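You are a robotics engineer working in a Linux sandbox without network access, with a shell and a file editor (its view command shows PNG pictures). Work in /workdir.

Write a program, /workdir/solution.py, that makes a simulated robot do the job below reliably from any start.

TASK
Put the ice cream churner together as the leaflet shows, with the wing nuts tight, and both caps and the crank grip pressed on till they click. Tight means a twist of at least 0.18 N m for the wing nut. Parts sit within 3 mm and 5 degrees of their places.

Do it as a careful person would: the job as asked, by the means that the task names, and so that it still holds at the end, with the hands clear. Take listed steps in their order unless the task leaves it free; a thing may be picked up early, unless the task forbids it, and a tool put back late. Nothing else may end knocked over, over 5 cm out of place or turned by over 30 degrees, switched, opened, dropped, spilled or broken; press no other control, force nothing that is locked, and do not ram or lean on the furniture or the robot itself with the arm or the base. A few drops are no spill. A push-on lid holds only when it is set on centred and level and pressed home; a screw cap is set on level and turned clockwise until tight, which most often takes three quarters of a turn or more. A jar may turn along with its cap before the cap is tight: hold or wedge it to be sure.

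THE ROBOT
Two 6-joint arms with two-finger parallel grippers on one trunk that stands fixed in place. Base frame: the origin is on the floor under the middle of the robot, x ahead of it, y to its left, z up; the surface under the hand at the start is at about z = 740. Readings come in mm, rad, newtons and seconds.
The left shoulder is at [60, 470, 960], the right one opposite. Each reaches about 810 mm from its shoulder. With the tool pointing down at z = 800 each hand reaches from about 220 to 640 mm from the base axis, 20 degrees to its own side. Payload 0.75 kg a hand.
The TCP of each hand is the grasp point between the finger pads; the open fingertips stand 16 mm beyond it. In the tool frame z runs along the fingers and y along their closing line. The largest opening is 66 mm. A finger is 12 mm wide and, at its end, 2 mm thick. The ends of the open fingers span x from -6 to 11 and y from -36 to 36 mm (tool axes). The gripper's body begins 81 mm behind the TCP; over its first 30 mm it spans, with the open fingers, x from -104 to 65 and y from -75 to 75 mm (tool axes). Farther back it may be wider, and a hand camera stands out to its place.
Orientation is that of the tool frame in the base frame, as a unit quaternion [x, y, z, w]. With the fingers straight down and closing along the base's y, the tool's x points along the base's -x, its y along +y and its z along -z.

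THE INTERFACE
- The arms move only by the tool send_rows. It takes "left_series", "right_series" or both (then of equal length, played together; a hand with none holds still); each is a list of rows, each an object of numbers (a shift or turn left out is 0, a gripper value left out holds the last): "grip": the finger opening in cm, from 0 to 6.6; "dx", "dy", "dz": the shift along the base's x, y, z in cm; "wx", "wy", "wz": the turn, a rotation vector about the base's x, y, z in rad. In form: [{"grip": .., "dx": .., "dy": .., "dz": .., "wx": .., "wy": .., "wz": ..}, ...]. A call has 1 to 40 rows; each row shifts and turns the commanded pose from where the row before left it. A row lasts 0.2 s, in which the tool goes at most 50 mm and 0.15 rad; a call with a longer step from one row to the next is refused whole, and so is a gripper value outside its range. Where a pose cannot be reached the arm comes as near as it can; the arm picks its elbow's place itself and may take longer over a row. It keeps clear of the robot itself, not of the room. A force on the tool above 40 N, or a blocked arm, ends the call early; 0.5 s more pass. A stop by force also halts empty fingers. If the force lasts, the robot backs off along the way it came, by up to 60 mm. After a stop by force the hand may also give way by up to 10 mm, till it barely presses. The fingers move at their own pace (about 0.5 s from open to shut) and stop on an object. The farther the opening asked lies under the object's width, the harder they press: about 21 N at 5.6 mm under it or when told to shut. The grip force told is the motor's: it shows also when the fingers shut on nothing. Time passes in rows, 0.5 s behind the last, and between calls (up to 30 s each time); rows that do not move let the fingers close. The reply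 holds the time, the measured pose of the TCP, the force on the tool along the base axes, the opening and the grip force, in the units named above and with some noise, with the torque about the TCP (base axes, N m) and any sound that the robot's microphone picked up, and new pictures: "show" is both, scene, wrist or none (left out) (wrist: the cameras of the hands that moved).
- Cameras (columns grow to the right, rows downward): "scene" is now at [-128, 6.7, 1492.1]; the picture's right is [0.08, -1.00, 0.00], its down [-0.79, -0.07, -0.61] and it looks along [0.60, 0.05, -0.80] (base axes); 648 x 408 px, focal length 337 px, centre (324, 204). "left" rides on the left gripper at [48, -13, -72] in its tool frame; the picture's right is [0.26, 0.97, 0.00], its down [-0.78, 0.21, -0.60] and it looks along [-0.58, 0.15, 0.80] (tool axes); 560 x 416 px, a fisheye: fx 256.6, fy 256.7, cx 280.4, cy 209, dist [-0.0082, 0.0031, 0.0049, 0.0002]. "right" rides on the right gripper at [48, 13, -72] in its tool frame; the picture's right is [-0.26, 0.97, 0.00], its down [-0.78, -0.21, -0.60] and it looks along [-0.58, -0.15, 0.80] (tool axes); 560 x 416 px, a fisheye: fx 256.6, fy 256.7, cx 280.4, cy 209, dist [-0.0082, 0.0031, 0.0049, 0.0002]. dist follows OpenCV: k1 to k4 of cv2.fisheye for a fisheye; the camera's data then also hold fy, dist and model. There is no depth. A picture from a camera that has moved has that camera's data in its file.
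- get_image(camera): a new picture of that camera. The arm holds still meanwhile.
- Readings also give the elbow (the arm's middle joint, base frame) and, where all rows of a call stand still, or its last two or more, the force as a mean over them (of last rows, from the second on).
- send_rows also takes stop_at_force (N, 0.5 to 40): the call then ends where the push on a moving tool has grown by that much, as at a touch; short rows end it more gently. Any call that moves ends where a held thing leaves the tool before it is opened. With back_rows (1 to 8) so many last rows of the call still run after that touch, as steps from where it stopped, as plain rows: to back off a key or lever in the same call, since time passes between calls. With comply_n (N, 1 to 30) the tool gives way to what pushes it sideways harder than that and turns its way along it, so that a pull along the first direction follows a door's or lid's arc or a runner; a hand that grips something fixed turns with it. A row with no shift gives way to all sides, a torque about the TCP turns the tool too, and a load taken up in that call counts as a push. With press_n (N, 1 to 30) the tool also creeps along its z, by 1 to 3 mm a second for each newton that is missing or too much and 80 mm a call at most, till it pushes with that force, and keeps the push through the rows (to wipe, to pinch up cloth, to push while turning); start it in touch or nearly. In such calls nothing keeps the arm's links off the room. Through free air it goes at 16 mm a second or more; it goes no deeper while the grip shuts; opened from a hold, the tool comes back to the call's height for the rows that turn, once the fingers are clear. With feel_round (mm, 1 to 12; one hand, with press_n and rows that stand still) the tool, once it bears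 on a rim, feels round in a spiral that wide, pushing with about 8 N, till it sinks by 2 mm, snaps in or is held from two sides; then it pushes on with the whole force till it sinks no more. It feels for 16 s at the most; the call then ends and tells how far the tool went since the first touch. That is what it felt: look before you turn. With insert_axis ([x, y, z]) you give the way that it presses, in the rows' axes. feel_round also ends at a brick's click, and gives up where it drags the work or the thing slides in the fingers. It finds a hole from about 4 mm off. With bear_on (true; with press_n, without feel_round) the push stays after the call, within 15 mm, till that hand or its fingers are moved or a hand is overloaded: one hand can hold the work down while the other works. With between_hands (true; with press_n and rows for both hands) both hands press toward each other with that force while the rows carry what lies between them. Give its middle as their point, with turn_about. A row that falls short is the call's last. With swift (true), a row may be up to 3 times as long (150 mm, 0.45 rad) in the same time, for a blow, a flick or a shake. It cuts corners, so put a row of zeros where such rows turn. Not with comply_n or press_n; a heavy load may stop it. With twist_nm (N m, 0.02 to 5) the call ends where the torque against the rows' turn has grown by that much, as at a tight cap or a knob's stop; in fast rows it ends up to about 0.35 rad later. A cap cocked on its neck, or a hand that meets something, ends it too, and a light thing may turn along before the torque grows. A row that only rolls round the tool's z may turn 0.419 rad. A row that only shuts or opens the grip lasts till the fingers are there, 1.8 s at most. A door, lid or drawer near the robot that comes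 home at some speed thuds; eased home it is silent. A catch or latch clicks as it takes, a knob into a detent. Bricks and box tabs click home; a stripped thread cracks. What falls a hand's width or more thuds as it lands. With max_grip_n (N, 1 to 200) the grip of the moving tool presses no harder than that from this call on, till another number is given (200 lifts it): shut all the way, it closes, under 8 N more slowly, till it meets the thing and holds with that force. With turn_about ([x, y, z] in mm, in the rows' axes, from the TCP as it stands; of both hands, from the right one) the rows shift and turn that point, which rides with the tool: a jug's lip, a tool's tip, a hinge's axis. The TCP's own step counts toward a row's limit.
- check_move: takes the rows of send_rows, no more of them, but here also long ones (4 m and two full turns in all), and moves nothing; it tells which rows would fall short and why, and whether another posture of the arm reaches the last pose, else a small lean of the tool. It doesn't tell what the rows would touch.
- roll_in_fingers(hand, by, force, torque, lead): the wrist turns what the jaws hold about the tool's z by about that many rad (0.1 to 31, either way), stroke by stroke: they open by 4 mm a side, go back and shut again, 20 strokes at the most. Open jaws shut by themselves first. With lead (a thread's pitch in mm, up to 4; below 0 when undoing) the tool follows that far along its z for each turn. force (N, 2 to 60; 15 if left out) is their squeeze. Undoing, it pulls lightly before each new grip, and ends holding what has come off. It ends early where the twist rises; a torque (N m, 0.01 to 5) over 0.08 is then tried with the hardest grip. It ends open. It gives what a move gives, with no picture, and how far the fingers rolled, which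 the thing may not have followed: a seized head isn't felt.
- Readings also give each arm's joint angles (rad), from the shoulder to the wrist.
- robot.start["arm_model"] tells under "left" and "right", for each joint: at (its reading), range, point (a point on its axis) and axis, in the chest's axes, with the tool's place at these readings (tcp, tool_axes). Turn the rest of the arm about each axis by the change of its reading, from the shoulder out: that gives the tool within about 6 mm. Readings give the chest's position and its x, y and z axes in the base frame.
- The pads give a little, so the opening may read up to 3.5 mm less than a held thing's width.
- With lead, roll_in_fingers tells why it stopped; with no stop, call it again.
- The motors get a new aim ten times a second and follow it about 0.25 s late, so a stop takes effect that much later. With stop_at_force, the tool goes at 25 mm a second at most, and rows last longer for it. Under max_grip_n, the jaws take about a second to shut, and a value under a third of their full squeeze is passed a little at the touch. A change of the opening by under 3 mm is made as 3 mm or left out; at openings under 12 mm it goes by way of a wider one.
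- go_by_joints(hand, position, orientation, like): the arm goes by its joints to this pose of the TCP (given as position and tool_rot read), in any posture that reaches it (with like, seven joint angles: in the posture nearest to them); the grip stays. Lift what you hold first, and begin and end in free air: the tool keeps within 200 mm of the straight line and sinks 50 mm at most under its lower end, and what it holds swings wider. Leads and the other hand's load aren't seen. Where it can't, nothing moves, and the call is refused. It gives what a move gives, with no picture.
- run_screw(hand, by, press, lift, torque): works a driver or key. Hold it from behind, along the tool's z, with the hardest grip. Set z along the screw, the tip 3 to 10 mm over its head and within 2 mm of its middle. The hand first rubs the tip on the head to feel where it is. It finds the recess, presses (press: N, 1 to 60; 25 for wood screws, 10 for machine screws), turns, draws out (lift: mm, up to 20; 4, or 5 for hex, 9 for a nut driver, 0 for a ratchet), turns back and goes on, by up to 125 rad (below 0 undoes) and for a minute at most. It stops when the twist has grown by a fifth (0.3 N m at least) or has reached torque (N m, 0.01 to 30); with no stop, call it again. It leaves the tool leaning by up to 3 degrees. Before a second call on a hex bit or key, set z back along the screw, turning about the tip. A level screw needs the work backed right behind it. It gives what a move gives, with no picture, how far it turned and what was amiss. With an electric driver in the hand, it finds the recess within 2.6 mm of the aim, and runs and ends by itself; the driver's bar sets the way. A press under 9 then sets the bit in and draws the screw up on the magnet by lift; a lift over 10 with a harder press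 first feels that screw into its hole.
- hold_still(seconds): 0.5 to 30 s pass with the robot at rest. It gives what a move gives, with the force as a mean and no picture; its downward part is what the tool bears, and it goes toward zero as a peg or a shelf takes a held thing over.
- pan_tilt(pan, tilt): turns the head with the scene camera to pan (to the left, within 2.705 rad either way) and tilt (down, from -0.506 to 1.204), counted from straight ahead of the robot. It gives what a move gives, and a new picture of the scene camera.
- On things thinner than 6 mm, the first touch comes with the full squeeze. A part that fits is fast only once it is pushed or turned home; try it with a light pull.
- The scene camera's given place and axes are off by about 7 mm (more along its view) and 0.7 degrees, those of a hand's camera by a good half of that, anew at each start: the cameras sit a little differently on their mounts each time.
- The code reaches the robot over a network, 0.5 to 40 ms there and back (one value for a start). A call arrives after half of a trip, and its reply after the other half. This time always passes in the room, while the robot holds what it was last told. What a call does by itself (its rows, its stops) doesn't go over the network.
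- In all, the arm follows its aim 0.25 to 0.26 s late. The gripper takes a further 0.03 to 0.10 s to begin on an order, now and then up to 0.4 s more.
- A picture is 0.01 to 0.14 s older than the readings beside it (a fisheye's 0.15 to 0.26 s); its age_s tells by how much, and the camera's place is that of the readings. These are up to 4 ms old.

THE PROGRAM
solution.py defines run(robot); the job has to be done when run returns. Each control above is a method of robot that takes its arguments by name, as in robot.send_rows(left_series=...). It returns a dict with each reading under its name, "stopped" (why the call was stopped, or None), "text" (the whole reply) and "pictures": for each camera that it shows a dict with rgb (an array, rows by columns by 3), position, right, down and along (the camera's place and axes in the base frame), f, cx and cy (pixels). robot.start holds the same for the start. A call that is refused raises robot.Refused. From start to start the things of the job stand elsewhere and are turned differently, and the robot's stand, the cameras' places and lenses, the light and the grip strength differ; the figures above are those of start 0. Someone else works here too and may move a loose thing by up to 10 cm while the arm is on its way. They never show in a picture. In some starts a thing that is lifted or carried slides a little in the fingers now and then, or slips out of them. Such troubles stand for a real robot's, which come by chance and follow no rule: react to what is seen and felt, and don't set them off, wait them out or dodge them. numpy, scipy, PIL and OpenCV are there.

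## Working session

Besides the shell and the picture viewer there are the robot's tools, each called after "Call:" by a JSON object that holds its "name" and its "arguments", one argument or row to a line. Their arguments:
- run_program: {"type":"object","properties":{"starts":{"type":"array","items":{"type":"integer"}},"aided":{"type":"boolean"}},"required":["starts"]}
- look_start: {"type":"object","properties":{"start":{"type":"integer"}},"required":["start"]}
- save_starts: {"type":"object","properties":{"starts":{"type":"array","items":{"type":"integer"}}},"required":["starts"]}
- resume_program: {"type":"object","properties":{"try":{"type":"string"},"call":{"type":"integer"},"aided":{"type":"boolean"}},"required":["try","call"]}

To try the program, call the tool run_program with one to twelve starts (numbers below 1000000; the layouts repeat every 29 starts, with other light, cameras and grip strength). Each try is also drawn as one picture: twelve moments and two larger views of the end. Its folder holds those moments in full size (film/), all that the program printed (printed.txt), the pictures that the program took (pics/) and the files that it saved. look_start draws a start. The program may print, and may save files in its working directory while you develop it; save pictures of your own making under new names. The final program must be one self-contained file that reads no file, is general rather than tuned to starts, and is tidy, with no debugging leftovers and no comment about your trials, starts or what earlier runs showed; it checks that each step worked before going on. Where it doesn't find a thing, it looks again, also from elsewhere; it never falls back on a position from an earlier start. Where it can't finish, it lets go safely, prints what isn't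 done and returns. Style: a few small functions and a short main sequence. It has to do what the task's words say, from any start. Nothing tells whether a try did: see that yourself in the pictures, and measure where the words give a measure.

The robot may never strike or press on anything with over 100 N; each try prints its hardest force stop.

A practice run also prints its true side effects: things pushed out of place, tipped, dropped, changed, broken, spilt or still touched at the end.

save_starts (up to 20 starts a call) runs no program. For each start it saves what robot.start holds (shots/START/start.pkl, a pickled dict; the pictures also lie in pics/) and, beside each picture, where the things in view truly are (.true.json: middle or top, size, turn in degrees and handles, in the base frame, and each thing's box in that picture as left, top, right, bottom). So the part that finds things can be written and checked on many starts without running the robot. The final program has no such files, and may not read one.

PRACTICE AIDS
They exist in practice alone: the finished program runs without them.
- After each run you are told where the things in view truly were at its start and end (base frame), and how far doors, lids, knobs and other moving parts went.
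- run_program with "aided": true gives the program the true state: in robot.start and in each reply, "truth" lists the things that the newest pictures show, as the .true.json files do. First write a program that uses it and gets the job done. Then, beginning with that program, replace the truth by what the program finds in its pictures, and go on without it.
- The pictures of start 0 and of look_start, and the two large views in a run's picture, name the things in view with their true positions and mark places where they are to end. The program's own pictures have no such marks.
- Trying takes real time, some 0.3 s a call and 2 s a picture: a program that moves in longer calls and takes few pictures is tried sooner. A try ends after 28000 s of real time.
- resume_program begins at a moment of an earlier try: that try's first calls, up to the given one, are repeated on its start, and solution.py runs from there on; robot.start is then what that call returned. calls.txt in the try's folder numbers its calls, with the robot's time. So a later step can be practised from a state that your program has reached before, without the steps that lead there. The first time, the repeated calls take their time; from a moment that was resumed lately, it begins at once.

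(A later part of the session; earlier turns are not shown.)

```bash
cd /workdir && cat src/bench.py
```

```text
from plan import *
from tune import *


# ---------------------------------------------------------------- handling things

LIFT = np.array([0, -1, 0, 0, 1, 0])
STEADY = {  # along and about which of its own axes a held part, seen end on, moves less than its pictures suggest
    "pack": (1, 1, 1, 1, 0.03, 1), **dict.fromkeys(("black cap", "white cap"), (0.6, 0.6, 0.1, 0.03, 0.03, 1))}
DEG = np.repeat([1, 57.3], 3)  # DEV


def trace(*words):  # DEV
    print(*[np.round(w, 2) if isinstance(w, (float, np.ndarray, np.floating)) else w for w in words], flush=True)  # DEV


class Bench:
    """The two arms, the table and the things on it, as far as they are known."""

    def __init__(self, robot):
        self.robot, self.arms = robot, [Arm(robot, side) for side in SIDES]
        self.things, self.clues, self.rounds, self.drags = [], [], 0, 0
        self.table = self.head = self.site = None

    def learn(self):
        """Looks the table over, up to three times, and tells if all the parts are found."""
        views = []
        for self.rounds in range(3):
            with suppress(Trouble):
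                scene, more = tour(self.robot, self.arms, Arm.glide, self.rounds)
                views = views[-len(more):] + more
                self.table, self.things = understand(self.arms, scene, views)
                self.head = scene.pose
            if all(len(self.all(kind)) == KINDS[kind].count for kind in KINDS if kind != "rest"):
                return True
        return False

    def all(self, kind):
        return [thing for thing in self.things if thing.kind == kind]

    def others(self, *things):
        return [other for other in self.things if other not in things]

    @property
    def churner(self):
        """The tub, followed by the parts that are seated in it."""
        return self.all("tub") + [thing for thing in self.things if thing.seated]

    def nearest_arm(self, thing):
        return min(self.arms, key=lambda arm: norm(shoulder(arm.side) - thing.middle))

    def relief(self, but=None):
        return Relief(self.table, self.others(but))

    def take_stock(self):
        """Looks the whole table over again, and finds anew whatever is no longer where it was."""
        self.rounds += 1
        scene, views = tour(self.robot, self.arms, self.travel, self.rounds)
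        scene.pose, self.table.bare = self.head, np.maximum(self.table.bare, Table(views).bare)
        tub = find([scene] + views, self.table, "tub", [], [STANDING]) or self.all("tub")[0]
        turn = wrap(yaw_of(tub.pose) - yaw_of(self.all("tub")[0].pose), np.pi)
        hint = upright(*tub.pose[:2, 3], yaw_of(self.all("tub")[0].pose) + turn)
        if not self.track_churner(best_views(views, tub, 4), hint):
            raise Lost("the tub is not to be seen")
        loose = self.others(*self.churner)
        doubted = [thing for thing in loose if settle(views, thing, self.things, 2, 0.05) < thing.least + 0.1]
        trace("stock", [(t.kind, float(round(t.score, 2))) for t in loose])
        kept, views, self.clues = [t for t in self.things if t not in doubted], views + self.clues, []
        self.things = find_all([scene] + views, self.table, KINDS, list(kept), fallen=True)
        for thing in self.things[len(kept):]:
            orient(best_views(views, thing, 6), thing, solids(self.things, thing))
            trace("  found", thing.kind, thing.score, thing.middle, lean_of(thing.pose))
        for thing in doubted:
            if len(self.all(thing.kind)) < KINDS[thing.kind].count and thing.score > thing.least - 0.08:
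                self.things.append(thing)

    def bulk(self, arm):
        """Points all over the hand and what it holds, in the tool's frame."""
        load = apply(inv(arm.hold), arm.held.shape.points[::9]) if arm.held else np.zeros((0, 3))
        return np.r_[BODY, finger_points(arm.opening)[0], load]

    def above(self, arm, tool, least=25):
        """The pose straight above a tool pose in which the hand is clear of everything near it."""
        return raised(tool, max(least, 14 - self.relief(arm.held).room(carried(tool, self.bulk(arm)), 20)))

    def travel(self, arm, goal):
        """Goes to a posture, as high as it takes to pass over everything, with the other arm out of the way."""
        for other in self.arms:
            if other is not arm and abs(other.q - other.home()).max() > 0.2 and abs(goal - arm.home()).max() > 0.2:
                self.travel(other, other.home())
        relief, bulk, goal = self.relief(arm.held), self.bulk(arm), np.clip(goal, LOWEST, HIGHEST)

        def room(lift):
            path = np.linspace(arm.q, goal, 30) + LIFT * lift
            return relief.room(carried(np.array([arm.pose(q) for q in path]), bulk), 20).min()

        lift = next((lift for lift in np.arange(0, 0.6, 0.04) if room(lift) > 8 + 60 * min(lift, 0.2)), 0.6)
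        stops = [np.clip(q + LIFT * lift, LOWEST, HIGHEST) for q in (arm.q, goal)]
        arm.glide(*stops * bool(lift), goal)

    def hover(self, arm, tool, least=25):
        self.travel(arm, arm.angles(self.above(arm, tool, least)))

    def rise(self, arm):
        arm.slide(self.above(arm, arm.tool))

    def look(self, arm, *holds):
        """Takes a picture, measures in it how the held thing sits in the fingers, and blanks that thing out."""
        view = arm.look()
        if arm.held:
            self.measure_hold(arm, view, [arm.hold, *holds])
            for solid in arm.held.shape.solids:
                view.cover(apply(arm.held.pose, solid.ends[:, 0]), 3)
        return view

    def measure_hold(self, arm, view, holds):
        thing, fits = arm.held, []
        near = [t for t in self.others(thing) if norm(t.middle - view.tool[:3, 3]) < 170]
        for doubt, handicap in ((thing.play, 0), (3, 0.04)):
            for pose in (view.tool @ inv(hold) for hold in holds):
                own, tool = (np.kron(np.eye(2), axes[:3, :3]) for axes in (pose, view.tool))
                spread = own * doubt @ own.T @ tool * (2, 1, 2, 0.06, 0.1, 0.06)
                fit = Fit(view, thing.shape, pose, about(apply(view.tool, PINCH) - pose[:3, 3]) @ spread, solids(near))
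                fits.append((fit.score - handicap, fit))
            best = max(fits, key=lambda pair: pair[0])[1]
            if best.score > 0.55:
                break
        trace("  hold", self.robot.n, best.score, gap(view.tool @ inv(holds[0]), best.pose) * DEG, arm.opening)
        if best.score < thing.least:
            raise Lost(f"the {thing.kind} is not seen in the fingers")
        thing.pose = best.pose
        if thing.kind == "nut" and arm.opening > 25:  # held by its tips, it may be set down as if its wings lay level
            thing.pose = best.pose @ turned(Z, wrap(yaw_of(inv(best.pose) @ view.tool @ turned(Z, np.pi / 2)), np.pi))
        orient([view], thing)
        arm.hold = inv(thing.pose) @ view.tool

    def refit(self, views, thing, shift=3.0, swing=0.08):
        """Corrects the pose of a thing by close views, and tells whether they show it."""
        spread = np.c_[thing.freedom(shift, swing), camera_spread(views[0], thing.pose, 0.6, 0.002)]
        around = solids([t for t in self.things if all(t is not arm.held for arm in self.arms)], thing)
        turns = quarters(8)[:4] if thing.kind == "nut" and lean_of(thing.pose) < 0.7 and swing > 0.15 else [STANDING]
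        fit = max((Fit(views, thing.shape, thing.pose @ turn, spread, around) for turn in turns),
                  key=lambda fit: fit.score)
        trace("  see", self.robot.n, thing.kind, fit.score, gap(thing.pose, fit.pose) * DEG)
        if fit.score > thing.least:
            thing.pose, thing.score = fit.pose, fit.score
        return fit.score > thing.least

    def track_churner(self, views, *hints):
        """Corrects the pose of the tub and of all the parts seated in it, and tells whether the views show it."""
        parts, tub = self.churner, self.churner[0]
        group = Shape(*[Placed(solid, inv(tub.pose) @ t.pose) for t in parts for solid in t.shape.solids], spacing=3)
        fits = []
        for pose, doubt in [(tub.pose, 1), (tub.pose, 3)] + [(hint, 2) for hint in hints]:
            if not any(fit.score > 0.48 for fit in fits):
                spread = np.c_[tub.freedom(4, 0.06) * doubt, camera_spread(views[0], pose, 0.3, 0.001)]
                fits.append(Fit(views, group, pose, spread))
        best = max(fits, key=lambda fit: fit.score)
        trace("  churner", best.score, gap(tub.pose, best.pose) * DEG, len(fits))
        if best.score < 0.28:
            return False
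        self.shift_churner(best.pose)
        return True

    def shift_churner(self, pose):
        shift = upright(*pose[:2, 3], yaw_of(pose)) @ inv(self.churner[0].pose)
        for part in self.churner:
            part.pose = shift @ part.pose

    def miss(self, thing, view, how):
        """Gives a thing up as lost, and keeps the view that failed to show it as a clue."""
        self.things, self.clues = self.others(thing) if thing.movable else self.things, [view]
        raise Lost(f"the {thing.kind} {how}")

    def seize(self, arm, thing, grasp):
        """Looks at a thing from close by and shuts the fingers on it."""
        grasps = grasps_for(thing.kind)
        arm.grip(OPEN)
        self.hover(arm, thing.pose @ grasps.poses[grasp], 35)
        view, expected = arm.look(), thing.pose
        if not (self.track_churner([view]) if thing.kind == "tub"
                else self.refit([view], thing) or self.refit([view], thing, 8, 0.25)):
            self.miss(thing, view, "is not where it was")
        orient([view], thing, solids(self.things, thing))
        thing.square_up()
        if norm(gap(expected, thing.pose) * np.repeat([1, 40], 3)) > 8:
            raise Trouble(f"the {thing.kind} lies otherwise than thought")
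        tool, width = thing.pose @ grasps.poses[grasp], grasps.widths[grasp]
        if thing.kind == "nut" and lean_of(thing.pose) > 0.7:
            tool = raised(tool, TABLE - 0.5 - apply(tool, finger_points(width)[0])[:, 2].min())
        opening = min(grasps.openings[grasp] + 8, OPEN)
        if self.relief().room(carried(tool, finger_points(opening)[0]), 3) < -0.5:
            opening = grasps.openings[grasp]
        arm.grip(opening)
        arm.alight(raised(tool, 24), 2, 2)
        arm.slide(raised(tool, 10))
        arm.alight(tool, 1.2)
        miss = gap(tool, arm.tool)  # DEV
        arm.grip(0)
        trace("  shut", arm.opening, grasps.widths[grasp], miss[:3], arm.reply[arm.side + "_grip_force"])
        if not max(width - 4.5, 0.5) < arm.opening < width + 4 + 20 * grasps.askew[grasp]:
            arm.grip(opening)
            raise Trouble(f"the fingers missed the {thing.kind}")
        arm.held, arm.hold = thing, inv(thing.pose) @ arm.tool
        thing.origin, thing.play = thing.pose, 1 if grasps.askew[grasp] else STEADY.get(thing.kind, 1)

    def pick(self, arm, thing, grasp):
        self.seize(arm, thing, grasp)
        self.rise(arm)
        self.look(arm, grasps_for(thing.kind).squared[grasp])

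    def release(self, arm):
        if arm.held and arm.held.kind == "tub":
            self.shift_churner(arm.tool @ inv(arm.hold))
        elif arm.held:
            arm.held.pose = arm.tool @ inv(arm.hold)
        arm.held = None
        arm.grip(arm.opening + 11)
        self.rise(arm)
        arm.grip(OPEN)

    def lay(self, arm, pose):
        thing, tool = arm.held, pose @ arm.hold
        arm.slide(raised(tool, 12))
        arm.alight(raised(tool, 1.5), 2)
        arm.slide(raised(tool, -2))
        self.release(arm)
        if lean_of(pose) < 0.7 and thing.kind != "bridge":
            thing.pose = upright(*thing.pose[:2, 3], yaw_of(thing.pose))

    def set_down(self, arm, pose):
        """Stands the held thing on the table."""
        thing = arm.held
        self.hover(arm, pose @ arm.hold)
        self.look(arm)
        self.lay(arm, pose)
        self.spot(arm, thing, "did not stay as it was set down")

    def spot(self, arm, thing, how):
        """Corrects the pose of a thing that may be well off, by a picture from where the hand is."""
        if not self.refit([view := arm.look()], thing, 4, 0.15) and not self.refit([view], thing, 12, 0.4):
            self.miss(thing, view, how)

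    def approach(self, arm, thing, tool):
        """Goes above a tool pose, and makes sure from there that the thing still lies about where it was."""
        arm.grip(OPEN)
        self.hover(arm, tool, 35)
        expected = thing.middle
        self.spot(arm, thing, "is not where it was")
        if norm(thing.middle - expected) > 8:
            raise Trouble(f"the {thing.kind} lies otherwise than thought")

    def shove(self, pack):
        """Pushes a lying pack round with the shut fingertips, and tells if there is a way to."""
        cost, arm, way = best_shove(self.arms, self.table, pack, self.relief(pack))
        trace("shove", cost, way, arm.side)
        if cost < np.inf:
            self.approach(arm, pack, shoves(pack)[1][way][0])
            poses, paths = shoves(pack)
            arm.grip(0)
            arm.slide(paths[way][0])
            arm.trail(paths[way])
            trace("  shoved", gap(paths[way][-1], arm.tool) * DEG, arm.reply[arm.side + "_wrist_force"])
            pack.pose = poses[way[0], -1]
            arm.slide(paths[way][-2])
            self.release(arm)
            self.spot(arm, pack, "did not turn as it was pushed")
        return cost < np.inf

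    def stand_up(self, pack):
        """Makes one move toward standing a lying pack up by the stub on its top, and tells if there is one."""
        cost, arm, way = best_raising(self.arms, self.table, pack, self.relief(pack))
        trace("raising", cost, way, arm.side)
        if cost == np.inf:
            return self.shove(pack)
        self.approach(arm, pack, raisings(pack)[1][way][0])
        poses, paths, _ = raisings(pack)
        tools, along = paths[way], pack.pose[:3, 2]
        arm.grip(24)
        arm.slide(frame(8 * along + 20 * Z) @ tools[0])
        arm.alight(frame(4 * along - Z) @ tools[0], 0.5, 5)
        arm.slide(frame(-4 * along - Z) @ tools[0], pace=4)
        miss = gap(tools[0], arm.tool)  # DEV
        arm.grip(0)
        trace("  stub", self.robot.n, arm.opening, miss[:3] @ pack.pose[:3, :3], arm.reply[arm.side + "_grip_force"])
        if not 6 < arm.opening < 13:
            raise Trouble("the fingers missed the pack's stub")
        arm.trail([*tools[:-1], raised(tools[-1], 6)])
        trace("  raised", self.robot.n, arm.opening, gap(tools[-1], arm.tool) * DEG)
        for force in (18, 13):  # in an eased grip it swings down till it hangs plumb
            arm.grip(0, force)
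        arm.slide(raised(tools[-1], -2))
        pack.pose = upright(*poses[way[0], -1, :2, 3], yaw_of(poses[way[0], -1]))
        self.release(arm)
        self.spot(arm, pack, "did not stand up")
        return True

    def clear_hands(self):
        """Puts back what the hands still hold, and lifts them clear."""
        for arm in self.arms:
            if arm.opening < 0.5:
                arm.held = None
            if arm.held and arm.held.movable:
                with suppress(Trouble):
                    self.rise(arm)
                    self.hover(arm, arm.held.origin @ arm.hold)
                    self.lay(arm, arm.held.origin)
            if arm.held or arm.opening < OPEN - 2:
                with suppress(Trouble):
                    self.release(arm)

    def withdraw(self):
        self.clear_hands()
        for arm in self.arms:
            with suppress(Trouble):
                self.travel(arm, arm.home())

    def drag(self, tub, site):
        """Slides the tub toward a site by its wall or a lug, as far as one hold reaches; tells if there is a way."""
        grasps, relief = grasps_for("tub"), Relief(self.table, self.others(*self.churner))
        stages = np.array([nudged(tub.pose, gap(tub.pose, site) * share) for share in np.linspace(0, 1, 11)])
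        own = grasps.own_costs(self.table, tub.pose, grasps.poses)
        own += Relief(self.table, self.churner[1:]).crowding(tub.pose @ grasps.poses, grasps.openings)
        costs = np.maximum.accumulate(grasps.efforts(self.arms, stages, grasps.poses, own, relief))
        rolls = np.stack([arm.angles(stages[:, None] @ grasps.poses)[..., 5] for arm in self.arms], 1)
        costs[abs(rolls - rolls[0]) > 3] = np.inf
        costs = costs - 1.0 * np.arange(11)[:, None, None]
        last, arm, grasp = np.unravel_index(costs.argmin(), costs.shape)
        trace("drag", last, arm, costs.min() + last)
        if not last:
            return False
        arm, self.drags = self.arms[arm], self.drags + 1
        self.seize(arm, tub, grasp)
        arm.trail(tub.pose @ inv(stages[0]) @ stages[:last + 1] @ arm.hold)
        trace("  dragged", gap(stages[last] @ arm.hold, arm.tool))
        self.release(arm)
        if not self.track_churner([arm.look()]):
            raise Lost("the tub did not follow the hand")
        return True
```

```bash
cd /workdir && cat src/things.py src/parts.py src/fit.py
```

```text
from fit import *
from parts import *


# ---------------------------------------------------------------- finding the parts

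STANDING, LYING, ON_ITS_HUB = np.eye(4), turned(X, np.pi / 2), turned(X, 1.69)
Kind = namedtuple("Kind", "count tint period starts stances")
KINDS = {  # the turn after which a kind looks the same, the turns to try, and how it may lie, as laid out first
    "tub": Kind(1, "wood", np.pi, 8, [STANDING]),
    "pack": Kind(4, "blue", 2 * np.pi, 6, [STANDING, turned(Y, np.pi / 2), turned(Y, -np.pi / 2)]),
    "large gear": Kind(1, "brass", 2 * np.pi, 1, [STANDING]), "lid": Kind(1, "white", 0, 1, [STANDING]),
    "bridge": Kind(1, "red", 2 * np.pi, 4, [STANDING]), "can": Kind(1, "dark", 0, 1, [STANDING, LYING]),
    "dasher": Kind(1, "white", np.pi / 2, 3, [STANDING, LYING @ turned(Z, np.pi / 4)]),
    "small gear": Kind(1, "brass", np.pi / 2, 1, [STANDING]), "rest": Kind(1, "wood", np.pi, 4, [STANDING]),
    "grip": Kind(1, "wood", 0, 1, [LYING, STANDING]), "white cap": Kind(1, "white", 0, 1, [STANDING, LYING]),
    "black cap": Kind(1, "dark", 0, 1, [STANDING, LYING]),
    "nut": Kind(2, "steel", np.pi, 4, [ON_ITS_HUB, STANDING])}
ALIKE = {"large gear": quarters(32), "small gear": quarters(12)[:3], "grip": [np.eye(4), frame(Z * 45, X * np.pi)]}
CLICKING = ("grip", "black cap", "white cap")
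CELL = 4.0
GROUND = lattice((100, -800), (1000, 900), CELL)


class Thing:
    seated = tight = False
    score = votes = 0

    def __init__(self, kind, pose):
        self.kind, self.shape, self.pose = kind, SHAPES[kind], pose

    @property
    def middle(self):
        return apply(self.pose, self.shape.middle)

    @property
    def movable(self):
        return not self.seated and self.kind not in ("tub", "rest")

    @property
    def done(self):
        return self.tight if self.kind in ("nut", *CLICKING) else self.seated

    @property
    def least(self):
        """The share of its edges that pictures have to show for it to count as there."""
        return {"tub": 0.28, "can": 0.28, "dasher": 0.34, "bridge": 0.32}.get(self.kind, 0.37)

    def freedom(self, shift, swing):
        """The spread of its pose as it lies on the table, on something else or in its seat."""
        perched = self.kind == "bridge" or apply(self.pose, self.shape.points)[:, 2].min() > TABLE + 6
        loose, lying = 0.5 * (perched and not self.seated), lean_of(self.pose) > 0.7
        spins = bool(KINDS[self.kind].period or lying)
        spread = np.diag([shift, shift, shift * loose, swing * loose, swing * loose, swing * spins])
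        if self.kind == "bridge" and self.seated:
            spread[3:, 3] = 0.06 * self.pose[:3, 0]
        if lying and KINDS[self.kind].period:
            spread[3:, 3] = 0.1 * self.pose[:3, 2]
        return about(self.middle - self.pose[:3, 3]) @ spread[:, spread.any(0)]

    def square_up(self):
        """Takes a nut on its side to lie with level wings, as it will between the fingers."""
        if self.kind == "nut" and lean_of(self.pose) > 0.7:
            lying = upright(0, 0, np.arctan2(self.pose[0, 2], -self.pose[1, 2]), TABLE + 7.35) @ ON_ITS_HUB
            self.pose = frame((self.middle - apply(lying, self.shape.middle)) * (1, 1, 0)) @ lying


def orient(views, thing, others=()):
    """Chooses among the poses in which a thing looks nearly alike, by its last solid, which tells them apart."""
    if thing.kind not in ALIKE:
        return
    sign, votes = Shape(thing.shape.solids[-1], spacing=0.5), np.zeros(len(ALIKE[thing.kind]))
    for i, turn in enumerate(ALIKE[thing.kind]):
        pose = thing.pose @ turn
        if thing.kind == "grip":
            pose = Fit(views, sign, pose, (1, 1, 0.5, 0, 0, 0), others, wide=False).pose
        for view in views:
            trace = Trace(view, sign, pose, [(thing.shape, pose), *others], 2000)
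            if len(trace.index):
                votes[i] += (trace.misfits(1.2)[1] - 0.2) @ trace.lengths
    best = (thing.votes + votes).argmax()
    thing.pose, thing.votes = thing.pose @ ALIKE[thing.kind][best], np.roll(thing.votes + votes, -best)


def solids(things, but=None):
    return [(t.shape, t.pose) for t in things if t is not but]


def on_plan(plan, points):
    """What a plan of the ground holds at these points."""
    return sample(plan, (points[..., 1::-1] - GROUND[0, 0, ::-1]) / CELL)


class Table:
    """A plan of the table: where it is bare, and where it is open, that is clear of the leaflet."""

    def __init__(self, views):
        seen = np.sort([sample(v.colour("table") * v.clear, v.pixels(level(GROUND, TABLE))) for v in views], 0)
        self.bare = seen[-1 - len(views) // 8:].mean(0)
        bare = cv2.morphologyEx(np.uint8(self.bare > 0.4), cv2.MORPH_OPEN, np.ones((5, 5)))
        outline = max(cv2.findContours(bare, cv2.RETR_EXTERNAL, cv2.CHAIN_APPROX_SIMPLE)[0], key=cv2.contourArea)
        self.top = cv2.fillConvexPoly(bare * 0, cv2.convexHull(outline), 1)
        hidden = (1 - bare) * (GROUND[..., 0] > 560) * np.maximum.accumulate(self.top)
        self.leaflet = cv2.morphologyEx(hidden, cv2.MORPH_OPEN, np.ones((10, 85)), borderValue=0)
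        self.leaflet = np.maximum.accumulate(cv2.dilate(self.leaflet, np.ones((5, 25))) * hidden)
        self.open = self.vacant = cv2.erode(self.top * (1 - self.leaflet), np.ones((3, 3)))

    def avoid(self, point):
        """Keeps whatever covers the table near a point from being taken as room to set things down."""
        covered = cv2.morphologyEx(np.uint8(self.bare < 0.4), cv2.MORPH_OPEN, np.ones((2, 2)))
        self.vacant = self.vacant * (1 - covered * (np.linalg.norm(GROUND - point[:2], axis=2) < 125))


def unexplained(view, table, things):
    """Which pixels show neither the room nor the robot nor one of these things."""
    free = view.clear * on_plan(table.open, view.on_level(lattice((0, 0), view.clear.shape, 1)[..., ::-1], TABLE))
    for thing in things:
        for solid in thing.shape.solids:
            pixels = view.pixels(apply(thing.pose, solid.ends[:, 0]))
            if abs(pixels).max() < 1500:
                cv2.fillConvexPoly(free, cv2.convexHull(np.int32(pixels)), 0)
    return np.float32(cv2.erode(free, np.ones((3, 3))))


def guesses(views, table, kind, known, stance, shaded):
    """Poses on the table in which a thing of that kind would cover its colour, the best first."""
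    shape, rng = SHAPES[kind], np.random.default_rng(0)
    body = shape.filling[:60] if kind != "can" else level(np.r_[circle(38, 12), circle(15, 4)], 114)
    height = TABLE - apply(stance, shape.points)[:, 2].min() + 12 * (kind == "bridge")
    lying = frame((*-apply(stance, body).mean(0)[:2], height)) @ stance
    body, outline = apply(lying, body), apply(lying, shape.points)
    ring = outline[(outline[:, :2] @ circle(1, 12).T).argmax(0)] + level(circle(7, 12), 0)
    masks = [unexplained(view, table, known) for view in views]
    layers = [np.dstack([view.colour(KINDS[kind].tint, shaded) * mask, mask]) for view, mask in zip(views, masks)]

    def paint(points):
        like, seen = sum(sample(layer, view.pixels(points)) for view, layer in zip(views, layers)).T
        return (like / (seen + 0.3 * np.sqrt(len(views)))).T

    def merit(places):
        turns, shifts = Rotation.from_rotvec(places[:, 2:] * -Z).as_matrix(), level(places[:, None, :2], 0)
        return paint(body @ turns + shifts).mean(1) * (0.1 + on_plan(table.bare, ring @ turns + shifts).mean(1))

    size = np.linalg.norm(body[:, :2], axis=1).mean()
    heat = cv2.GaussianBlur(paint(level(GROUND, body[:, 2].mean())), (0, 0), size / CELL / 2) * table.open
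    peaks = np.argwhere((heat == cv2.dilate(heat, np.ones((int(size / 3) + 5,) * 2))) & (heat > 0.04))
    found = []
    for cell in peaks[np.argsort(-heat[tuple(peaks.T)])][:8]:
        places = np.c_[GROUND[tuple(cell)] + rng.normal(0, 2 + size / 4, (300, 2)), rng.uniform(0, 7, 300)]
        places = np.repeat(places[np.argsort(-merit(places))[:10]], 20, 0) + rng.normal(0, (2, 2, 0.1), (200, 3))
        merits = merit(places)
        found.append((merits.max(), upright(*places[merits.argmax()], 0) @ lying))
    return sorted(found, key=lambda guess: -guess[0])


def best_views(views, thing, count):
    """The views that show most of the thing."""
    points = apply(thing.pose, thing.shape.filling[:30])
    shown = [sample(v.clear, v.pixels(points)).mean() ** 2 / norm(v.pose[:3, 3] - thing.middle) for v in views]
    return [views[i] for i in np.argsort(shown)[::-1][:count]]


def settle(views, thing, others, shift, swing, all_round=False):
    """Fits a thing to the views, if asked from several turns about its middle, and tells how well it fits."""
    views, fits, kind = best_views(views, thing, 4), [], KINDS[thing.kind]
    period, starts = (2 * np.pi, 2 * kind.starts) if lean_of(thing.pose) > 0.7 else (kind.period, kind.starts)
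    for angle in np.arange(starts if all_round else 1) * period / starts:
        start = Thing(thing.kind, frame(thing.middle, Z * angle) @ frame(-thing.middle) @ thing.pose)
        fits.append(Fit(views, thing.shape, start.pose, start.freedom(shift, swing), solids(others, thing)))
    best = max(fits, key=lambda fit: fit.score)
    unhidden = sum(len(Trace(view, thing.shape, best.pose).index) for view in views)
    thing.pose, thing.score = best.pose, best.score * min(1, best.seen / (0.6 * unhidden + 1))
    return thing.score


def find(views, table, kind, known, stances, shaded=False):
    """One more thing of a kind, or None if the views show none."""
    found = []
    for stance in stances:
        options, tried = guesses(views, table, kind, known, stance, shaded), []
        for merit, pose in options:
            if merit > 0.4 * options[0][0] and not any(thing.score > 0.52 for _, thing in tried):
                thing = Thing(kind, pose)
                score = settle(views, thing, known, 8, 0.25, all_round=True)
                tried.append((merit * score ** 3 * (1.4 if stance is stances[0] else 1), thing))
        found += tried
    thing = max(found, key=lambda pair: pair[0], default=(0, None))[1]
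    return thing if thing and thing.score > thing.least + 0.03 else None
from shapes import *


# ---------------------------------------------------------------- the parts (mm, each standing as it is fitted)

POST, POST_TOP, TUB_FLOOR = 90.0, 150.0, 11.7
AXLE, CRANK = np.array([0, -55.4]), np.array([29.0, 0])


def pin(radius, low, high, at=(0, 0), taper=4.0):
    return spun((0, low), (radius, low), (radius, high - taper), (0.45 * radius, high), (0, high), at=at)


def teeth(count, tip, root, phase=0.0):
    flank = [(root, 2.1), ((root + tip) / 2, 1.8), (tip, 0.8)]
    corners = [(r, -w) for r, w in flank] + flank[::-1]
    return [polar(r, phase + 2 * np.pi * k / count + w / r) for k in range(count) for r, w in corners]


def square(half):
    return [(half, half), (-half, half), (-half, -half), (half, -half)]


def quarters(count=4):
    return [turned(Z, 2 * np.pi * k / count) for k in range(count)]


ARC = np.radians(np.linspace(-39.5, 39.5, 13))
WING = [(6.9, 2.6), (13, 6), (17, 16.2), (14.9, 20), (9.8, 19), (5.8, 11.8)]
SHAPES = {
    "tub": Shape(
        spun((0, 0), (78, 0), (78, 13), (78.6, 13), (78.6, 23), (78, 23), (78, 64.5), (78.6, 64.5), (78.6, 74.5),
             (78, 74.5), (78, 89.5), (69.7, 89.5), (69.7, TUB_FLOOR), (0, TUB_FLOOR)),
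        spun((43, TUB_FLOOR), (45, TUB_FLOOR), (45, 18), (43, 18)),
        *[box(51, 69.7, -1.8, 1.8, TUB_FLOOR, 68.5, turn) for turn in quarters()],
        *[box(78, 100, -11, 11, 49, 85.5, turn) for turn in quarters(2)],
        *[rod(7, 85.5, POST_TOP, (x, 0)) for x in (POST, -POST)],
        *[pin(2.9, POST_TOP, 166, (x, 0), 2.5) for x in (POST, -POST)], spacing=2.5),
    "pack": Shape(Solid(np.r_[polar(67, ARC), polar(46, ARC[::-1])], (0, 96)), rod(5, 96, 99, (56.4, 0)), spacing=2),
    "can": Shape(spun((0, 0), (42, 0), (42, 115), (41, 115), (41, 1.5), (0, 1.5)), spacing=2),
    "dasher": Shape(
        rod(5, 0, 141), Solid(square(3), (141, 159)), pin(2.4, 159, 172, taper=2.3),
        *[box(29.5, 38, -1.5, 1.5, 0, 88.2, turn) for turn in quarters()],
        *[box(5, 29.5, -1.5, 1.5, low, high, turn) for turn in quarters()
          for low, high in ((0, 6.7), (39.7, 48), (81.3, 88.2))]),
    "lid": Shape(spun((5.4, 0), (40, 0), (40, 6), (44, 6), (44, 10), (12.7, 10), (12.7, 26), (5.4, 26))),
    "bridge": Shape(
        Solid([(-103, 17), (-103, -17), (-15, -17), (-15, -69.5), (15, -69.5), (15, -17), (103, -17), (103, 17)],
              (0, 8)),
        rod(8, 8, 9, AXLE), pin(4, 9, 38, AXLE), mark(circle(5.4), 8),
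        *[mark(circle(3.4, at=(x, 0)), 8) for x in (POST, -POST)], spacing=1.2),
    "large gear": Shape(Solid(teeth(32, 42, 36.9, np.pi / 32), (0, 8)), rod(10.5, 8, 20), mark(circle(4.2), 20),
                        pin(2.9, 8, 28, CRANK), spacing=1.2),
    "small gear": Shape(Solid(teeth(12, 17, 12), (0, 8)), rod(9.5, 8, 20), mark(square(3.2), 20), spacing=0.8),
    "nut": Shape(spun((3.2, 0), (7.4, 0), (6.1, 11.2), (3.2, 11.2)),
                 *[Solid(WING, (-1.6, 1.6), turn @ turned(X, np.pi / 2)) for turn in quarters(2)], spacing=0.7),
    "grip": Shape(spun((3, 0), (9.5, 0), (9.5, 43), (7.5, 45), (0, 45), (0, 20), (3, 20)), spacing=1),
    "black cap": Shape(rod(8.8, 0, 16, tip=2), spacing=0.8),
    "white cap": Shape(rod(7.5, 0, 16, tip=2), spacing=0.8),
    "rest": Shape(*[box(48.7, 61, -30, 30, 0, 12.5, turn) for turn in quarters(2)], box(-49, 49, -8.4, 8.4, 0, 3)),
}
from view import *


# ---------------------------------------------------------------- fitting shapes to pictures

BINS = 8


def edge_maps(view):
    """Edge strength in per cent by direction, at the blurs 4, 2 and 1 px."""
    if view.maps is None:
        gx, gy = (cv2.Sobel(view.tone, -1, i, 1 - i) / 8 for i in (1, 0))
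        xx, xy, yy = (gx * gx).sum(2), (gx * gy).sum(2), (gy * gy).sum(2)
        strength = np.sqrt(xx + yy) + 1e-6
        layers = []
        for c, s in polar(1, np.arange(BINS) * np.pi / BINS):
            aligned = np.float32((c * c * xx + 2 * c * s * xy + s * s * yy) / strength ** 2) ** 4
            layers.append(aligned * strength ** 2 / (strength ** 2 + 0.15) * view.clear)
        sharp = np.stack(layers, -1)
        sharp = 100 * sharp - 50 * cv2.blur(sharp, (9, 9))
        view.maps = {1: np.int8(sharp)}
        for blur in (2, 4):
            wide = cv2.dilate(sharp, np.ones((blur + 1, blur + 1)))
            view.maps[blur] = np.int8(cv2.GaussianBlur(wide, (0, 0), blur * 0.6))
    return view.maps


class Trace:
    """The visible edge points of a posed shape, and how their pixels move with the pose."""

    def __init__(self, view, shape, pose, others=(), most=400):
        self.view, self.index = view, visible_edges(view, shape, pose, others, most)
        self.local, self.pieces = shape.points[self.index], shape.pieces[self.index]
        self.move_to(pose)

    def move_to(self, pose):
        points = apply(pose, self.local)
        self.pixels, self.normals, self.lengths = across(self.view, points, self.pieces @ pose[:3, :3].T)
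        self.weights = np.minimum(self.lengths, 2 * np.median(self.lengths) if len(points) else 1)
        self.weights /= self.weights.sum() + 1e-9
        arms = points - pose[:3, 3]
        shifts = np.array([np.broadcast_to(e, arms.shape) for e in (X, Y, Z)] + [np.cross(e, arms) for e in (X, Y, Z)])
        self.motion = (self.view.pixels(points + 1e-3 * shifts) - self.pixels) / 1e-3
        self.slopes = np.einsum("knj,nj->nk", self.motion, self.normals)

    def scores(self, steps, blur):
        """How well the edges lie on the picture's after each of these steps."""
        maps = edge_maps(self.view)[blur]
        spots = np.float32(steps) @ np.float32(self.motion.reshape(6, -1)) + np.float32(self.pixels.ravel() + 0.5)
        columns = np.clip(spots[:, 0::2], 0, maps.shape[1] - 1).astype(np.int32)
        rows = np.clip(spots[:, 1::2], 0, maps.shape[0] - 1).astype(np.int32)
        bins = np.round(np.arctan2(self.normals[:, 1], self.normals[:, 0]) * BINS / np.pi).astype(np.int32) % BINS
        return maps.take((rows * maps.shape[1] + columns) * BINS + bins) @ np.float32(self.weights)

    def misfits(self, reach):
        """For each point the offset of the nearest good edge, and the trust in it."""
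        offsets, slope = contrast(self.view, self.pixels, self.normals, reach + 1)
        a, b, c = slope[:, :-2], slope[:, 1:-1], slope[:, 2:]
        places = offsets[1:-1] + 0.25 * (a - c) / np.minimum(a - 2 * b + c, -1e-6)
        trust = ((b > a) & (b >= c)) * b ** 2 / (b ** 2 + 0.1) / (1 + (2 * places / reach) ** 2) ** 2
        best = np.arange(len(trust)), trust.argmax(1)
        return places[best], trust[best]

    def evidence(self, reach):
        """What the edges tell about a step of the pose: the two sides of its normal equations."""
        misfit, trust = self.misfits(reach)
        weighted = self.slopes.T * trust * self.weights * 300
        return weighted @ self.slopes, weighted @ misfit


def search(traces, spread, offset, rng):
    """The step within the spread that lays the edges best, by a population that narrows down."""
    stiffness = sum((t.slopes @ spread).T * t.weights @ (t.slopes @ spread) for t in traces) / len(traces)
    reach = np.sqrt(np.trace(stiffness))
    crowd = rng.standard_normal((int(np.clip(reach * 250, 600, 4000)), spread.shape[1])) * 1.2 - offset
    crowd[0] = 0
    for blur, jitter in ((4, 2.5), (4, 1.5), (2, 1.2), (2, 0.8), (1, 0.6), (1, 0.3))[0 if reach > 4 else 2:]:
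        merit = sum(t.scores(crowd @ spread.T, blur) for t in traces) - ((crowd + offset) ** 2).sum(1) / 2
        best = crowd[np.argsort(-merit)[:len(crowd) // 12]]
        shape = np.linalg.cholesky(np.linalg.inv(stiffness / jitter ** 2 + 4 * np.eye(len(stiffness))))
        crowd = np.r_[best, np.repeat(best, 10, 0) + rng.standard_normal((10 * len(best), len(shape))) @ shape.T]
    return crowd[0]


class Fit:
    """The pose of a shape as one or more views show it.

    The spread says how far the guess may be off: six deviations, or the columns of a matrix.
    """

    def __init__(self, views, shape, guess, spread, others=(), wide=True):
        views = views if isinstance(views, list) else [views]
        spread = np.diag(spread)[:, np.array(spread) > 0] if np.ndim(spread) == 1 else spread
        self.pose, self.score, self.seen, self.known = guess, 0.0, 0, np.zeros((6, 6))
        offset, rng = np.zeros(spread.shape[1]), np.random.default_rng(0)
        for reaches in ((), (), (2.5, 2), (1.5, 1.2, 1.2))[0 if wide else 2:]:
            traces = [t for t in (Trace(v, shape, self.pose, others) for v in views) if len(t.index) > 11]
            if not traces:
                return
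            if not reaches:
                offset = offset + search(traces, spread, offset, rng)
                self.pose = nudged(guess, spread @ offset)
            for reach in reaches:
                offset = offset + self.refine(traces, spread, offset, reach)
                self.pose = nudged(guess, spread @ offset)
                for trace in traces:
                    trace.move_to(self.pose)
        self.score = np.mean([t.misfits(2.0)[1] @ t.weights for t in traces])
        self.seen, self.strain = sum(len(t.index) for t in traces), norm(offset)

    def refine(self, traces, spread, offset, reach):
        self.known, pull = map(sum, zip(*(trace.evidence(reach) for trace in traces)))
        return np.linalg.solve(spread.T @ self.known @ spread + np.eye(len(offset)), spread.T @ pull - offset)


def camera_spread(view, pose, shift, swing):
    """The spread of a thing's seeming pose when the camera's own is unsure."""
    arm = pose[:3, 3] - view.pose[:3, 3]
    return np.array([np.r_[e * shift, 0, 0, 0] for e in (X, Y, Z)]
                    + [np.r_[np.cross(e, arm), e] * swing for e in (X, Y, Z)]).T
```

```bash
cd /workdir && cat src/arm.py devlib.py v.py
```

```text
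from fit import *
from hand import *


# ---------------------------------------------------------------- one arm

STICKING = np.array([4.4, 11, 8, 3.5, 1.5, 6.5]) * 1e-3
STIFFNESS = np.array([70, 250, 230, 45, 70, 30]) * 1e3
OPEN = 66.0


class Trouble(Exception):
    """A step did not go as planned, and has to be begun anew."""


class Lost(Trouble):
    """Something may no longer be where it was thought to be."""


def read_joints(reply, side):
    """The joint angles, sharpened with the finer reading of the tool's place."""
    q = np.array(reply[side + "_joint angles"])[[0, 1, 3, 4, 5, 6]]
    q = q * np.where([1, 0, 0, 1, 0, 1], -SIDES[side], 1)
    tool = frame(reply[side + "_position"], Rotation.from_quat(reply[side + "_tool_rot"]).as_matrix())
    weights = np.repeat([20, 1700], 3)
    system = np.r_[jacobian(side, q) * weights[:, None], np.eye(6) * 1500]
    return q + np.linalg.lstsq(system, np.r_[gap(forward(side, q), tool) * weights, np.zeros(6)], rcond=None)[0]


def eased(count):
    return (1 - np.cos(np.arange(1, count + 1) * np.pi / count)) / 2


class Arm:
    """Moves one arm by its true tool pose, making up for its joints' offsets, sag and friction."""

    def __init__(self, robot, side):
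        self.robot, self.side = robot, side
        self.mount, self.trim = camera_mount(side), np.zeros(6)
        self.held = self.hold = self.pressed = None
        self.correct(np.zeros(12))
        self.note(robot.start)
        self.resync()

    def correct(self, errors):
        """Takes on the offsets of the six joints and the step by which the arm's base is off."""
        self.errors, self.offsets = errors, errors[:6]
        self.base = nudged(frame(shoulder(self.side)), errors[6:]) @ frame(-shoulder(self.side))

    def note(self, reply):
        self.reply, self.q, self.opening = reply, read_joints(reply, self.side), reply[self.side + "_opening"]
        self.stopped = reply.get("stopped") or ("out of reach" if "out of reach" in reply["text"] else None)
        if self.pressed and any(sound in reply["text"].partition("heard:")[2] for sound in ("snap", "click")):
            self.pressed.seated = self.pressed.tight = True
        if self.stopped:
            self.aim, self.synced = self.q, False
            self.held = None if "left the tool" in self.stopped else self.held

    def resync(self):
        """Makes the commanded pose a known one again."""
        self.aim, self.synced = self.q + self.sag(self.q), True
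        tool = forward(self.side, self.aim)
        with suppress(self.robot.Refused):
            self.note(self.robot.go_by_joints(hand=self.side, position=list(tool[:3, 3]),
                                              orientation=list(Rotation.from_matrix(tool[:3, :3]).as_quat())))

    def pose(self, q):
        return self.base @ forward(self.side, q + self.offsets)

    def angles(self, tools):
        return backward(self.side, inv(self.base) @ tools) - self.offsets

    @property
    def tool(self):
        return self.pose(self.q)

    def sag(self, q):
        reach = UPPER[2] * np.sin(q[1]) + UPPER[0] * np.cos(q[1])
        return self.trim - np.array([0, 10 + reach / 20, 10, 0, 3, 0]) * 1e-3

    def send(self, aims, grip=None, **options):
        rows = []
        for start, end in zip([self.aim, *aims], aims):
            pace = np.linalg.norm((jacobian(self.side, (start + end) / 2) @ (end - start)).reshape(2, 3), axis=1)
            count = int((pace / (40, 0.13 if (end - start)[:5].any() else 0.41)).max()) + 1
            poses = [forward(self.side, q) for q in np.linspace(start, end, count + 1)]
            rows += [dict(zip(("dx", "dy", "dz", "wx", "wy", "wz"), gap(a, b) * np.repeat([0.1, 1], 3)))
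                     for a, b in zip(poses, poses[1:])]
        if grip is not None:
            rows[0] = {**rows[0], "grip": np.clip(grip, 0, OPEN) / 10}
        self.aim = aims[-1]
        for start in range(0, len(rows), 40):
            self.note(self.robot.send_rows(**{self.side + "_series": rows[start:start + 40]}, **options))
            if self.stopped and "torque grew" not in self.stopped:
                raise Lost(self.stopped)

    def follow(self, path, **options):
        """Goes through the postures, leading each joint by its friction, and ends with the joints slack."""
        aims, at, way = [], self.q, np.zeros(6)
        for q in path:
            moves = abs(q - at) > 3e-3
            way, at = np.where(moves, np.sign(q - at), way), np.where(moves, q, at)
            aims.append(q + self.sag(q) + way * STICKING)
        self.send(aims + [aims[-1], path[-1] + self.sag(path[-1])], **options)

    def alight(self, tool, within=0.8, tries=4):
        """Comes down exactly on a tool pose: every joint arrives moving, so that its friction is known."""
        goal = self.angles(tool)
        moves = jacobian(self.side, goal + self.offsets)[:3]
        rise = np.array([5, 0, -8, 0, 0, 6]) * 1e-3
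        rise[[1, 3, 4]] = np.linalg.solve(moves[:, [1, 3, 4]], 8 * Z - moves @ rise)
        lead = np.sign(rise) * STICKING
        for _ in range(tries):
            end = goal + self.sag(goal) - lead
            self.send([end + (rise + 2 * lead) * share for share in (1.3, 1.3, 0.9, 0.6, 0.35, 0.2, 0.1, 0)])
            miss = gap(self.tool, tool)
            if miss[2] < -4 and self.reply[self.side + "_wrist_force"][2] > 15:
                raise Lost("the hand is held up")
            self.trim += np.clip(goal - self.q, -0.015, 0.015) * 0.5
            if norm(miss[:3] * (1, 1, 0.4)) < within:
                return

    def glide(self, *goals):
        """Goes by the joints from posture to posture."""
        if not self.synced:
            self.resync()
        path = []
        for start, goal in zip((self.q, *goals), goals):
            poses = [forward(self.side, q) for q in np.linspace(start, goal, 9)]
            steps = np.array([gap(a, b) for a, b in zip(poses, poses[1:])]).reshape(8, 2, 3)
            count = int((np.linalg.norm(steps, axis=2) * 8 / (24, 0.075)).max()) + 2
            path += [start + (goal - start) * share for share in eased(count)]
        self.follow(path)

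    def slide(self, tool, pace=12.0, **options):
        """Goes straight to a tool pose, by about pace mm a row."""
        start = self.tool
        step = gap(start, tool)
        count = int(max(norm(step[:3]) / pace, norm(step[3:]) / 0.06)) + 1
        self.follow([self.angles(nudged(start, step * share)) for share in eased(count)], **options)

    def trail(self, tools):
        """Goes slowly through evenly spaced tool poses."""
        steps = np.array([gap(a, b) for a, b in zip(tools, tools[1:])] + [np.zeros(6)])
        count = int((np.linalg.norm(steps.reshape(-1, 2, 3), axis=2).sum(0) / (9, 0.06)).max()) + 2
        places = eased(count) * (len(tools) - 1)
        self.follow([self.angles(nudged(tools[int(at)], steps[int(at)] * (at % 1))) for at in places])

    def press(self, tool, force):
        """Pushes straight down at a tool pose, then eases off."""
        q = self.angles(tool)
        rest, push = q + self.sag(q), -jacobian(self.side, q + self.offsets)[2] * force / STIFFNESS
        self.send([rest + push * share for share in (0.15, 0.3, 0.45, 0.6, 0.75, 0.9, 1, 1, 1, 1, 0.7, 0.4, 0.15)])

    def roll(self, angle, pivot, pace=0.125, **options):
        """Turns the last joint, while the first and the fifth keep a point of the upright tool in its place."""
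        aims = self.aim + np.outer(np.linspace(0, angle, int(abs(angle) / pace) + 2), np.eye(6)[5])
        drift = np.array([apply(forward(self.side, q), pivot)[:2] for q in aims])
        aims[:, [0, 4]] -= (drift - drift[0]) @ np.linalg.inv(jacobian(self.side, self.aim)[:2, [0, 4]]).T
        self.send(list(aims[1:]), **options)

    def grip(self, opening, force=200):
        self.send([self.aim] * 2, grip=opening, max_grip_n=force)

    def look(self):
        self.send([self.aim], show="wrist")
        view = View(self.reply["pictures"][self.side], self.tool @ self.mount)
        mask_fingers(view, self.mount, self.opening)
        view.arm, view.q, view.tool = self, self.q, self.tool
        return view

    def over(self, heading, radius, height, tilt=0.0, roll=0.0, aside=0.0):
        """The posture that holds the tool so far out from the shoulder; headings count away from the middle."""
        s = SIDES[self.side]
        at = (*(shoulder(self.side)[:2] + polar(radius, heading * s)), height)
        return self.angles(tool_pose(at, (heading + aside) * s, tilt, roll * s))

    def home(self):
        return self.over(0.3, 260, 1080)
"""dev: counting robot, state save/load"""
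import sys,os; os.environ['OMP_NUM_THREADS']='1'; os.environ['OPENBLAS_NUM_THREADS']='1'
sys.path.insert(0,'/workdir/src')
import pickle, numpy as np
np.set_printoptions(precision=2,suppress=True,linewidth=170)
DEG=np.array([1,1,1,57.3,57.3,57.3])
class Counted:
    def __init__(s,robot,n=0): s.__dict__.update(r=robot,n=n,start=robot.start,Refused=robot.Refused)
    def __getattr__(s,k):
        f=getattr(s.r,k)
        def call(**kw):
            s.n+=1
            if s.n>getattr(Counted,'LIMIT',1e9): raise SystemExit('call limit')
            return f(**kw)
        return call
class Saver(pickle.Pickler):
    def persistent_id(s,o):
        from shapes import Shape
        from parts import SHAPES
        if isinstance(o,Counted): return 'robot'
        if isinstance(o,Shape):
            for k,v in SHAPES.items():
                if v is o: return k
def save(robot,name,state):
    with open(f'{name}.state','wb') as f: Saver(f).dump((robot.n,state))
    print('saved',name,'call',robot.n)
def load(robot,path):
    from parts import SHAPES
    r=Counted(robot) if robot else None
    class L(pickle.Unpickler):
        def persistent_load(s,k): return r if k=='robot' else SHAPES[k]
    n,state=L(open('/workdir/runs/'+path+'.state','rb')).load()
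    if r: r.n=n
    if hasattr(state,'things'): state.__dict__.setdefault('clues',[]); state.__dict__.setdefault('drags',0); state.__dict__.setdefault('site',state.all('tub')[0].pose); [a.__dict__.setdefault('pressed',None) for a in state.arms]
    return r,state
def truth(robot,*names):
    r=robot.get_image(camera='scene')
    for t in r['truth']['things'] if isinstance(r['truth'],dict) else r['truth']:
        if any(n in t['name'] for n in names): print('TRUE',{k:t[k] for k in t if k not in('box','size')})
def log_views(bench):
    """every wrist view goes to views.pkl with the calibrated poses"""
    from arm import Arm
    plain=Arm.look
    def look(arm):
        v=plain(arm)
        with open('views.pkl','ab') as f:
            pickle.dump(dict(n=arm.robot.n,side=arm.side,picture=v.picture,pose=v.pose,tool=v.tool,mount=arm.mount,opening=arm.opening,q=arm.q,
                 held=arm.held and arm.held.kind,hold=arm.hold,things=[(t.kind,t.pose) for t in bench.things],truth=arm.reply.get('truth')),f)
        return v
    Arm.look=look
    send=Arm.send
    def logged(arm,aims,*a,**k):
        q0=arm.q
        held=arm.held and arm.held.kind
        try: send(arm,aims,*a,**k)
        finally:
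            r=arm.reply
            if 'heard:' in r['text']: print('  HEARD',arm.robot.n,r['text'].partition('heard:')[2])
            with open('sends.pkl','ab') as f:
                pickle.dump(dict(n=arm.robot.n,side=arm.side,aims=aims,q0=q0,q=arm.q,t=r['t'],w=np.r_[r[arm.side+'_wrist_force'],r[arm.side+'_moment']],held=held,stopped=arm.stopped,trim=arm.trim.copy(),text=r['text']),f)
    Arm.send=logged
def records(path):
    out=[]
    with open(f'/workdir/runs/{path}.pkl','rb') as f:
        while True:
            try: out.append(pickle.load(f))
            except EOFError: return out
def views(run):
    from view import View
    from hand import mask_fingers
    out={}
    with open(f'/workdir/runs/{run}/views.pkl','rb') as f:
        while True:
            try: d=pickle.load(f)
            except EOFError: return out
            v=View(d['picture'],d['pose']); mask_fingers(v,d['mount'],d['opening']); v.__dict__.update({k:d[k] for k in d if k not in('picture','pose')}); out[d['n']]=v
def world(s):
    """calibrated survey of run 015: arms, table, things, views"""
    from c8 import offline
    from parts import SHAPES
    class L(pickle.Unpickler):
        def persistent_load(s,k): return SHAPES[k]
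    arms,table,things,poses=L(open(f'/workdir/tmp/w{s}.pkl','rb')).load()
    _,V=offline(s)
    for v,p in zip(V,poses): v.pose=p
    return arms,table,things,V
def hooks(r,troubles):
    import job,time
    count=[0]; t0=time.time(); last=[-1]
    def keep(bench):
        if r.n!=last[0]:
            last[0]=r.n
            with open(f'm{r.n}.state','wb') as f: Saver(f).dump((r.n,bench))
            import resource; print('STATE',r.n,'real %.0f s cpu %.0f s rss %d'%(time.time()-t0,time.process_time(),resource.getrusage(0).ru_maxrss/1000),flush=True)
    def say(*a,**k):
        print(*a,'@',r.n,flush=True)
        if a and str(a[0]).startswith('Trying') and 'otherwise' not in a[0]:
            count[0]+=1
            if count[0]>troubles: raise SystemExit
    job.keep=keep; job.print=say
def dev_run(robot,troubles=10):
    """full job with logging; gives up after so many troubles"""
    import job
    r=Counted(robot); hooks(r,troubles)
    def watch(bench):
        log_views(bench)
        print('things',[(t.kind,float(round(t.score,2))) for t in bench.things])
    job.watch=watch
    try: job.run(r)
    except SystemExit: print('GAVE UP (dev limit)')
def dev_resume(robot,path,troubles=5,upto=None,lost=False):
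    """the rest of the job from a saved state"""
    import job
    r,bench=load(robot,path); log_views(bench); hooks(r,troubles)
    steps=list(job.SEATS)
    try:
        if lost: bench.take_stock()
        for k in steps:
            if not job.persist(bench,k): print('FAILED',k); break
            if k==upto: break
        for arm in bench.arms: bench.travel(arm,arm.home())
    except SystemExit: print('GAVE UP (dev limit)')
def load_at(robot,path,call):
    """a saved state, with the arms as they were after a later call of that run"""
    r,bench=load(robot,path); r.n=call
    for arm in bench.arms:
        R=[d for d in records(path.split('/')[0]+'/sends') if d['side']==arm.side and d['n']<=call]
        arm.note(robot.start)
        if R: arm.aim,arm.trim=R[-1]['aims'][-1],R[-1]['trim']
    return r,bench
def true_packs(reply):
    T=reply['truth']['things'] if isinstance(reply['truth'],dict) else reply['truth']
    return [t for t in T if 'pack' in t['name']]
# v.py RUN KINDS CALLS... : overlay of the believed poses on logged views
from devlib import *
from calib import draw,sheet
from job import *
V=views(sys.argv[1]); kinds=sys.argv[2].split(',')
if len(sys.argv)<4: print([(n,v.held) for n,v in V.items()]); sys.exit()
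ims=[]
for n in sys.argv[3:]:
    v=V[int(n)]; items=[]
    T=[(k,p) for k,p in v.things if k==kinds[0]]
    k,p=min(T,key=lambda t:norm(t[1][:3,3]-v.tool[:3,3]))
    if v.held==k: p=v.tool@inv(v.hold)
    items=[(SHAPES[k],p)]
    A=v.pixels(apply(p,SHAPES[k].points)); c=(A.min(0)+A.max(0))/2; r=(A.max(0)-A.min(0)).max()/2+int(os.environ.get('PAD',25)); size=int(os.environ.get('SIZE',520))
    items+=[(SHAPES[k],v.tool@inv(v.hold) if v.held==k else p) for k,p in v.things if k in kinds[1:]]
    s=size/(2*r); lo=c-r
    im=cv2.warpAffine(v.rgb[...,::-1].copy(),np.array([[s,0,-lo[0]*s],[0,s,-lo[1]*s]]),(size,size),flags=cv2.INTER_CUBIC)
    if not os.environ.get('RAW'):
      for (S,p),col in zip(items,[(255,0,255),(0,255,255),(0,255,0),(255,255,0),(0,0,255)]*5):
        for q in v.pixels(apply(p,S.points[visible_edges(v,S,p,[o for o in items if o[1] is not p],3000)])): cv2.circle(im,tuple(np.round((q-lo)*s*16).astype(int)),12,col,-1,cv2.LINE_AA,4)
    cv2.putText(im,n,(4,14),0,0.5,(0,255,255),1); ims.append(im)
sheet(ims,cols=min(3,len(ims)))
```

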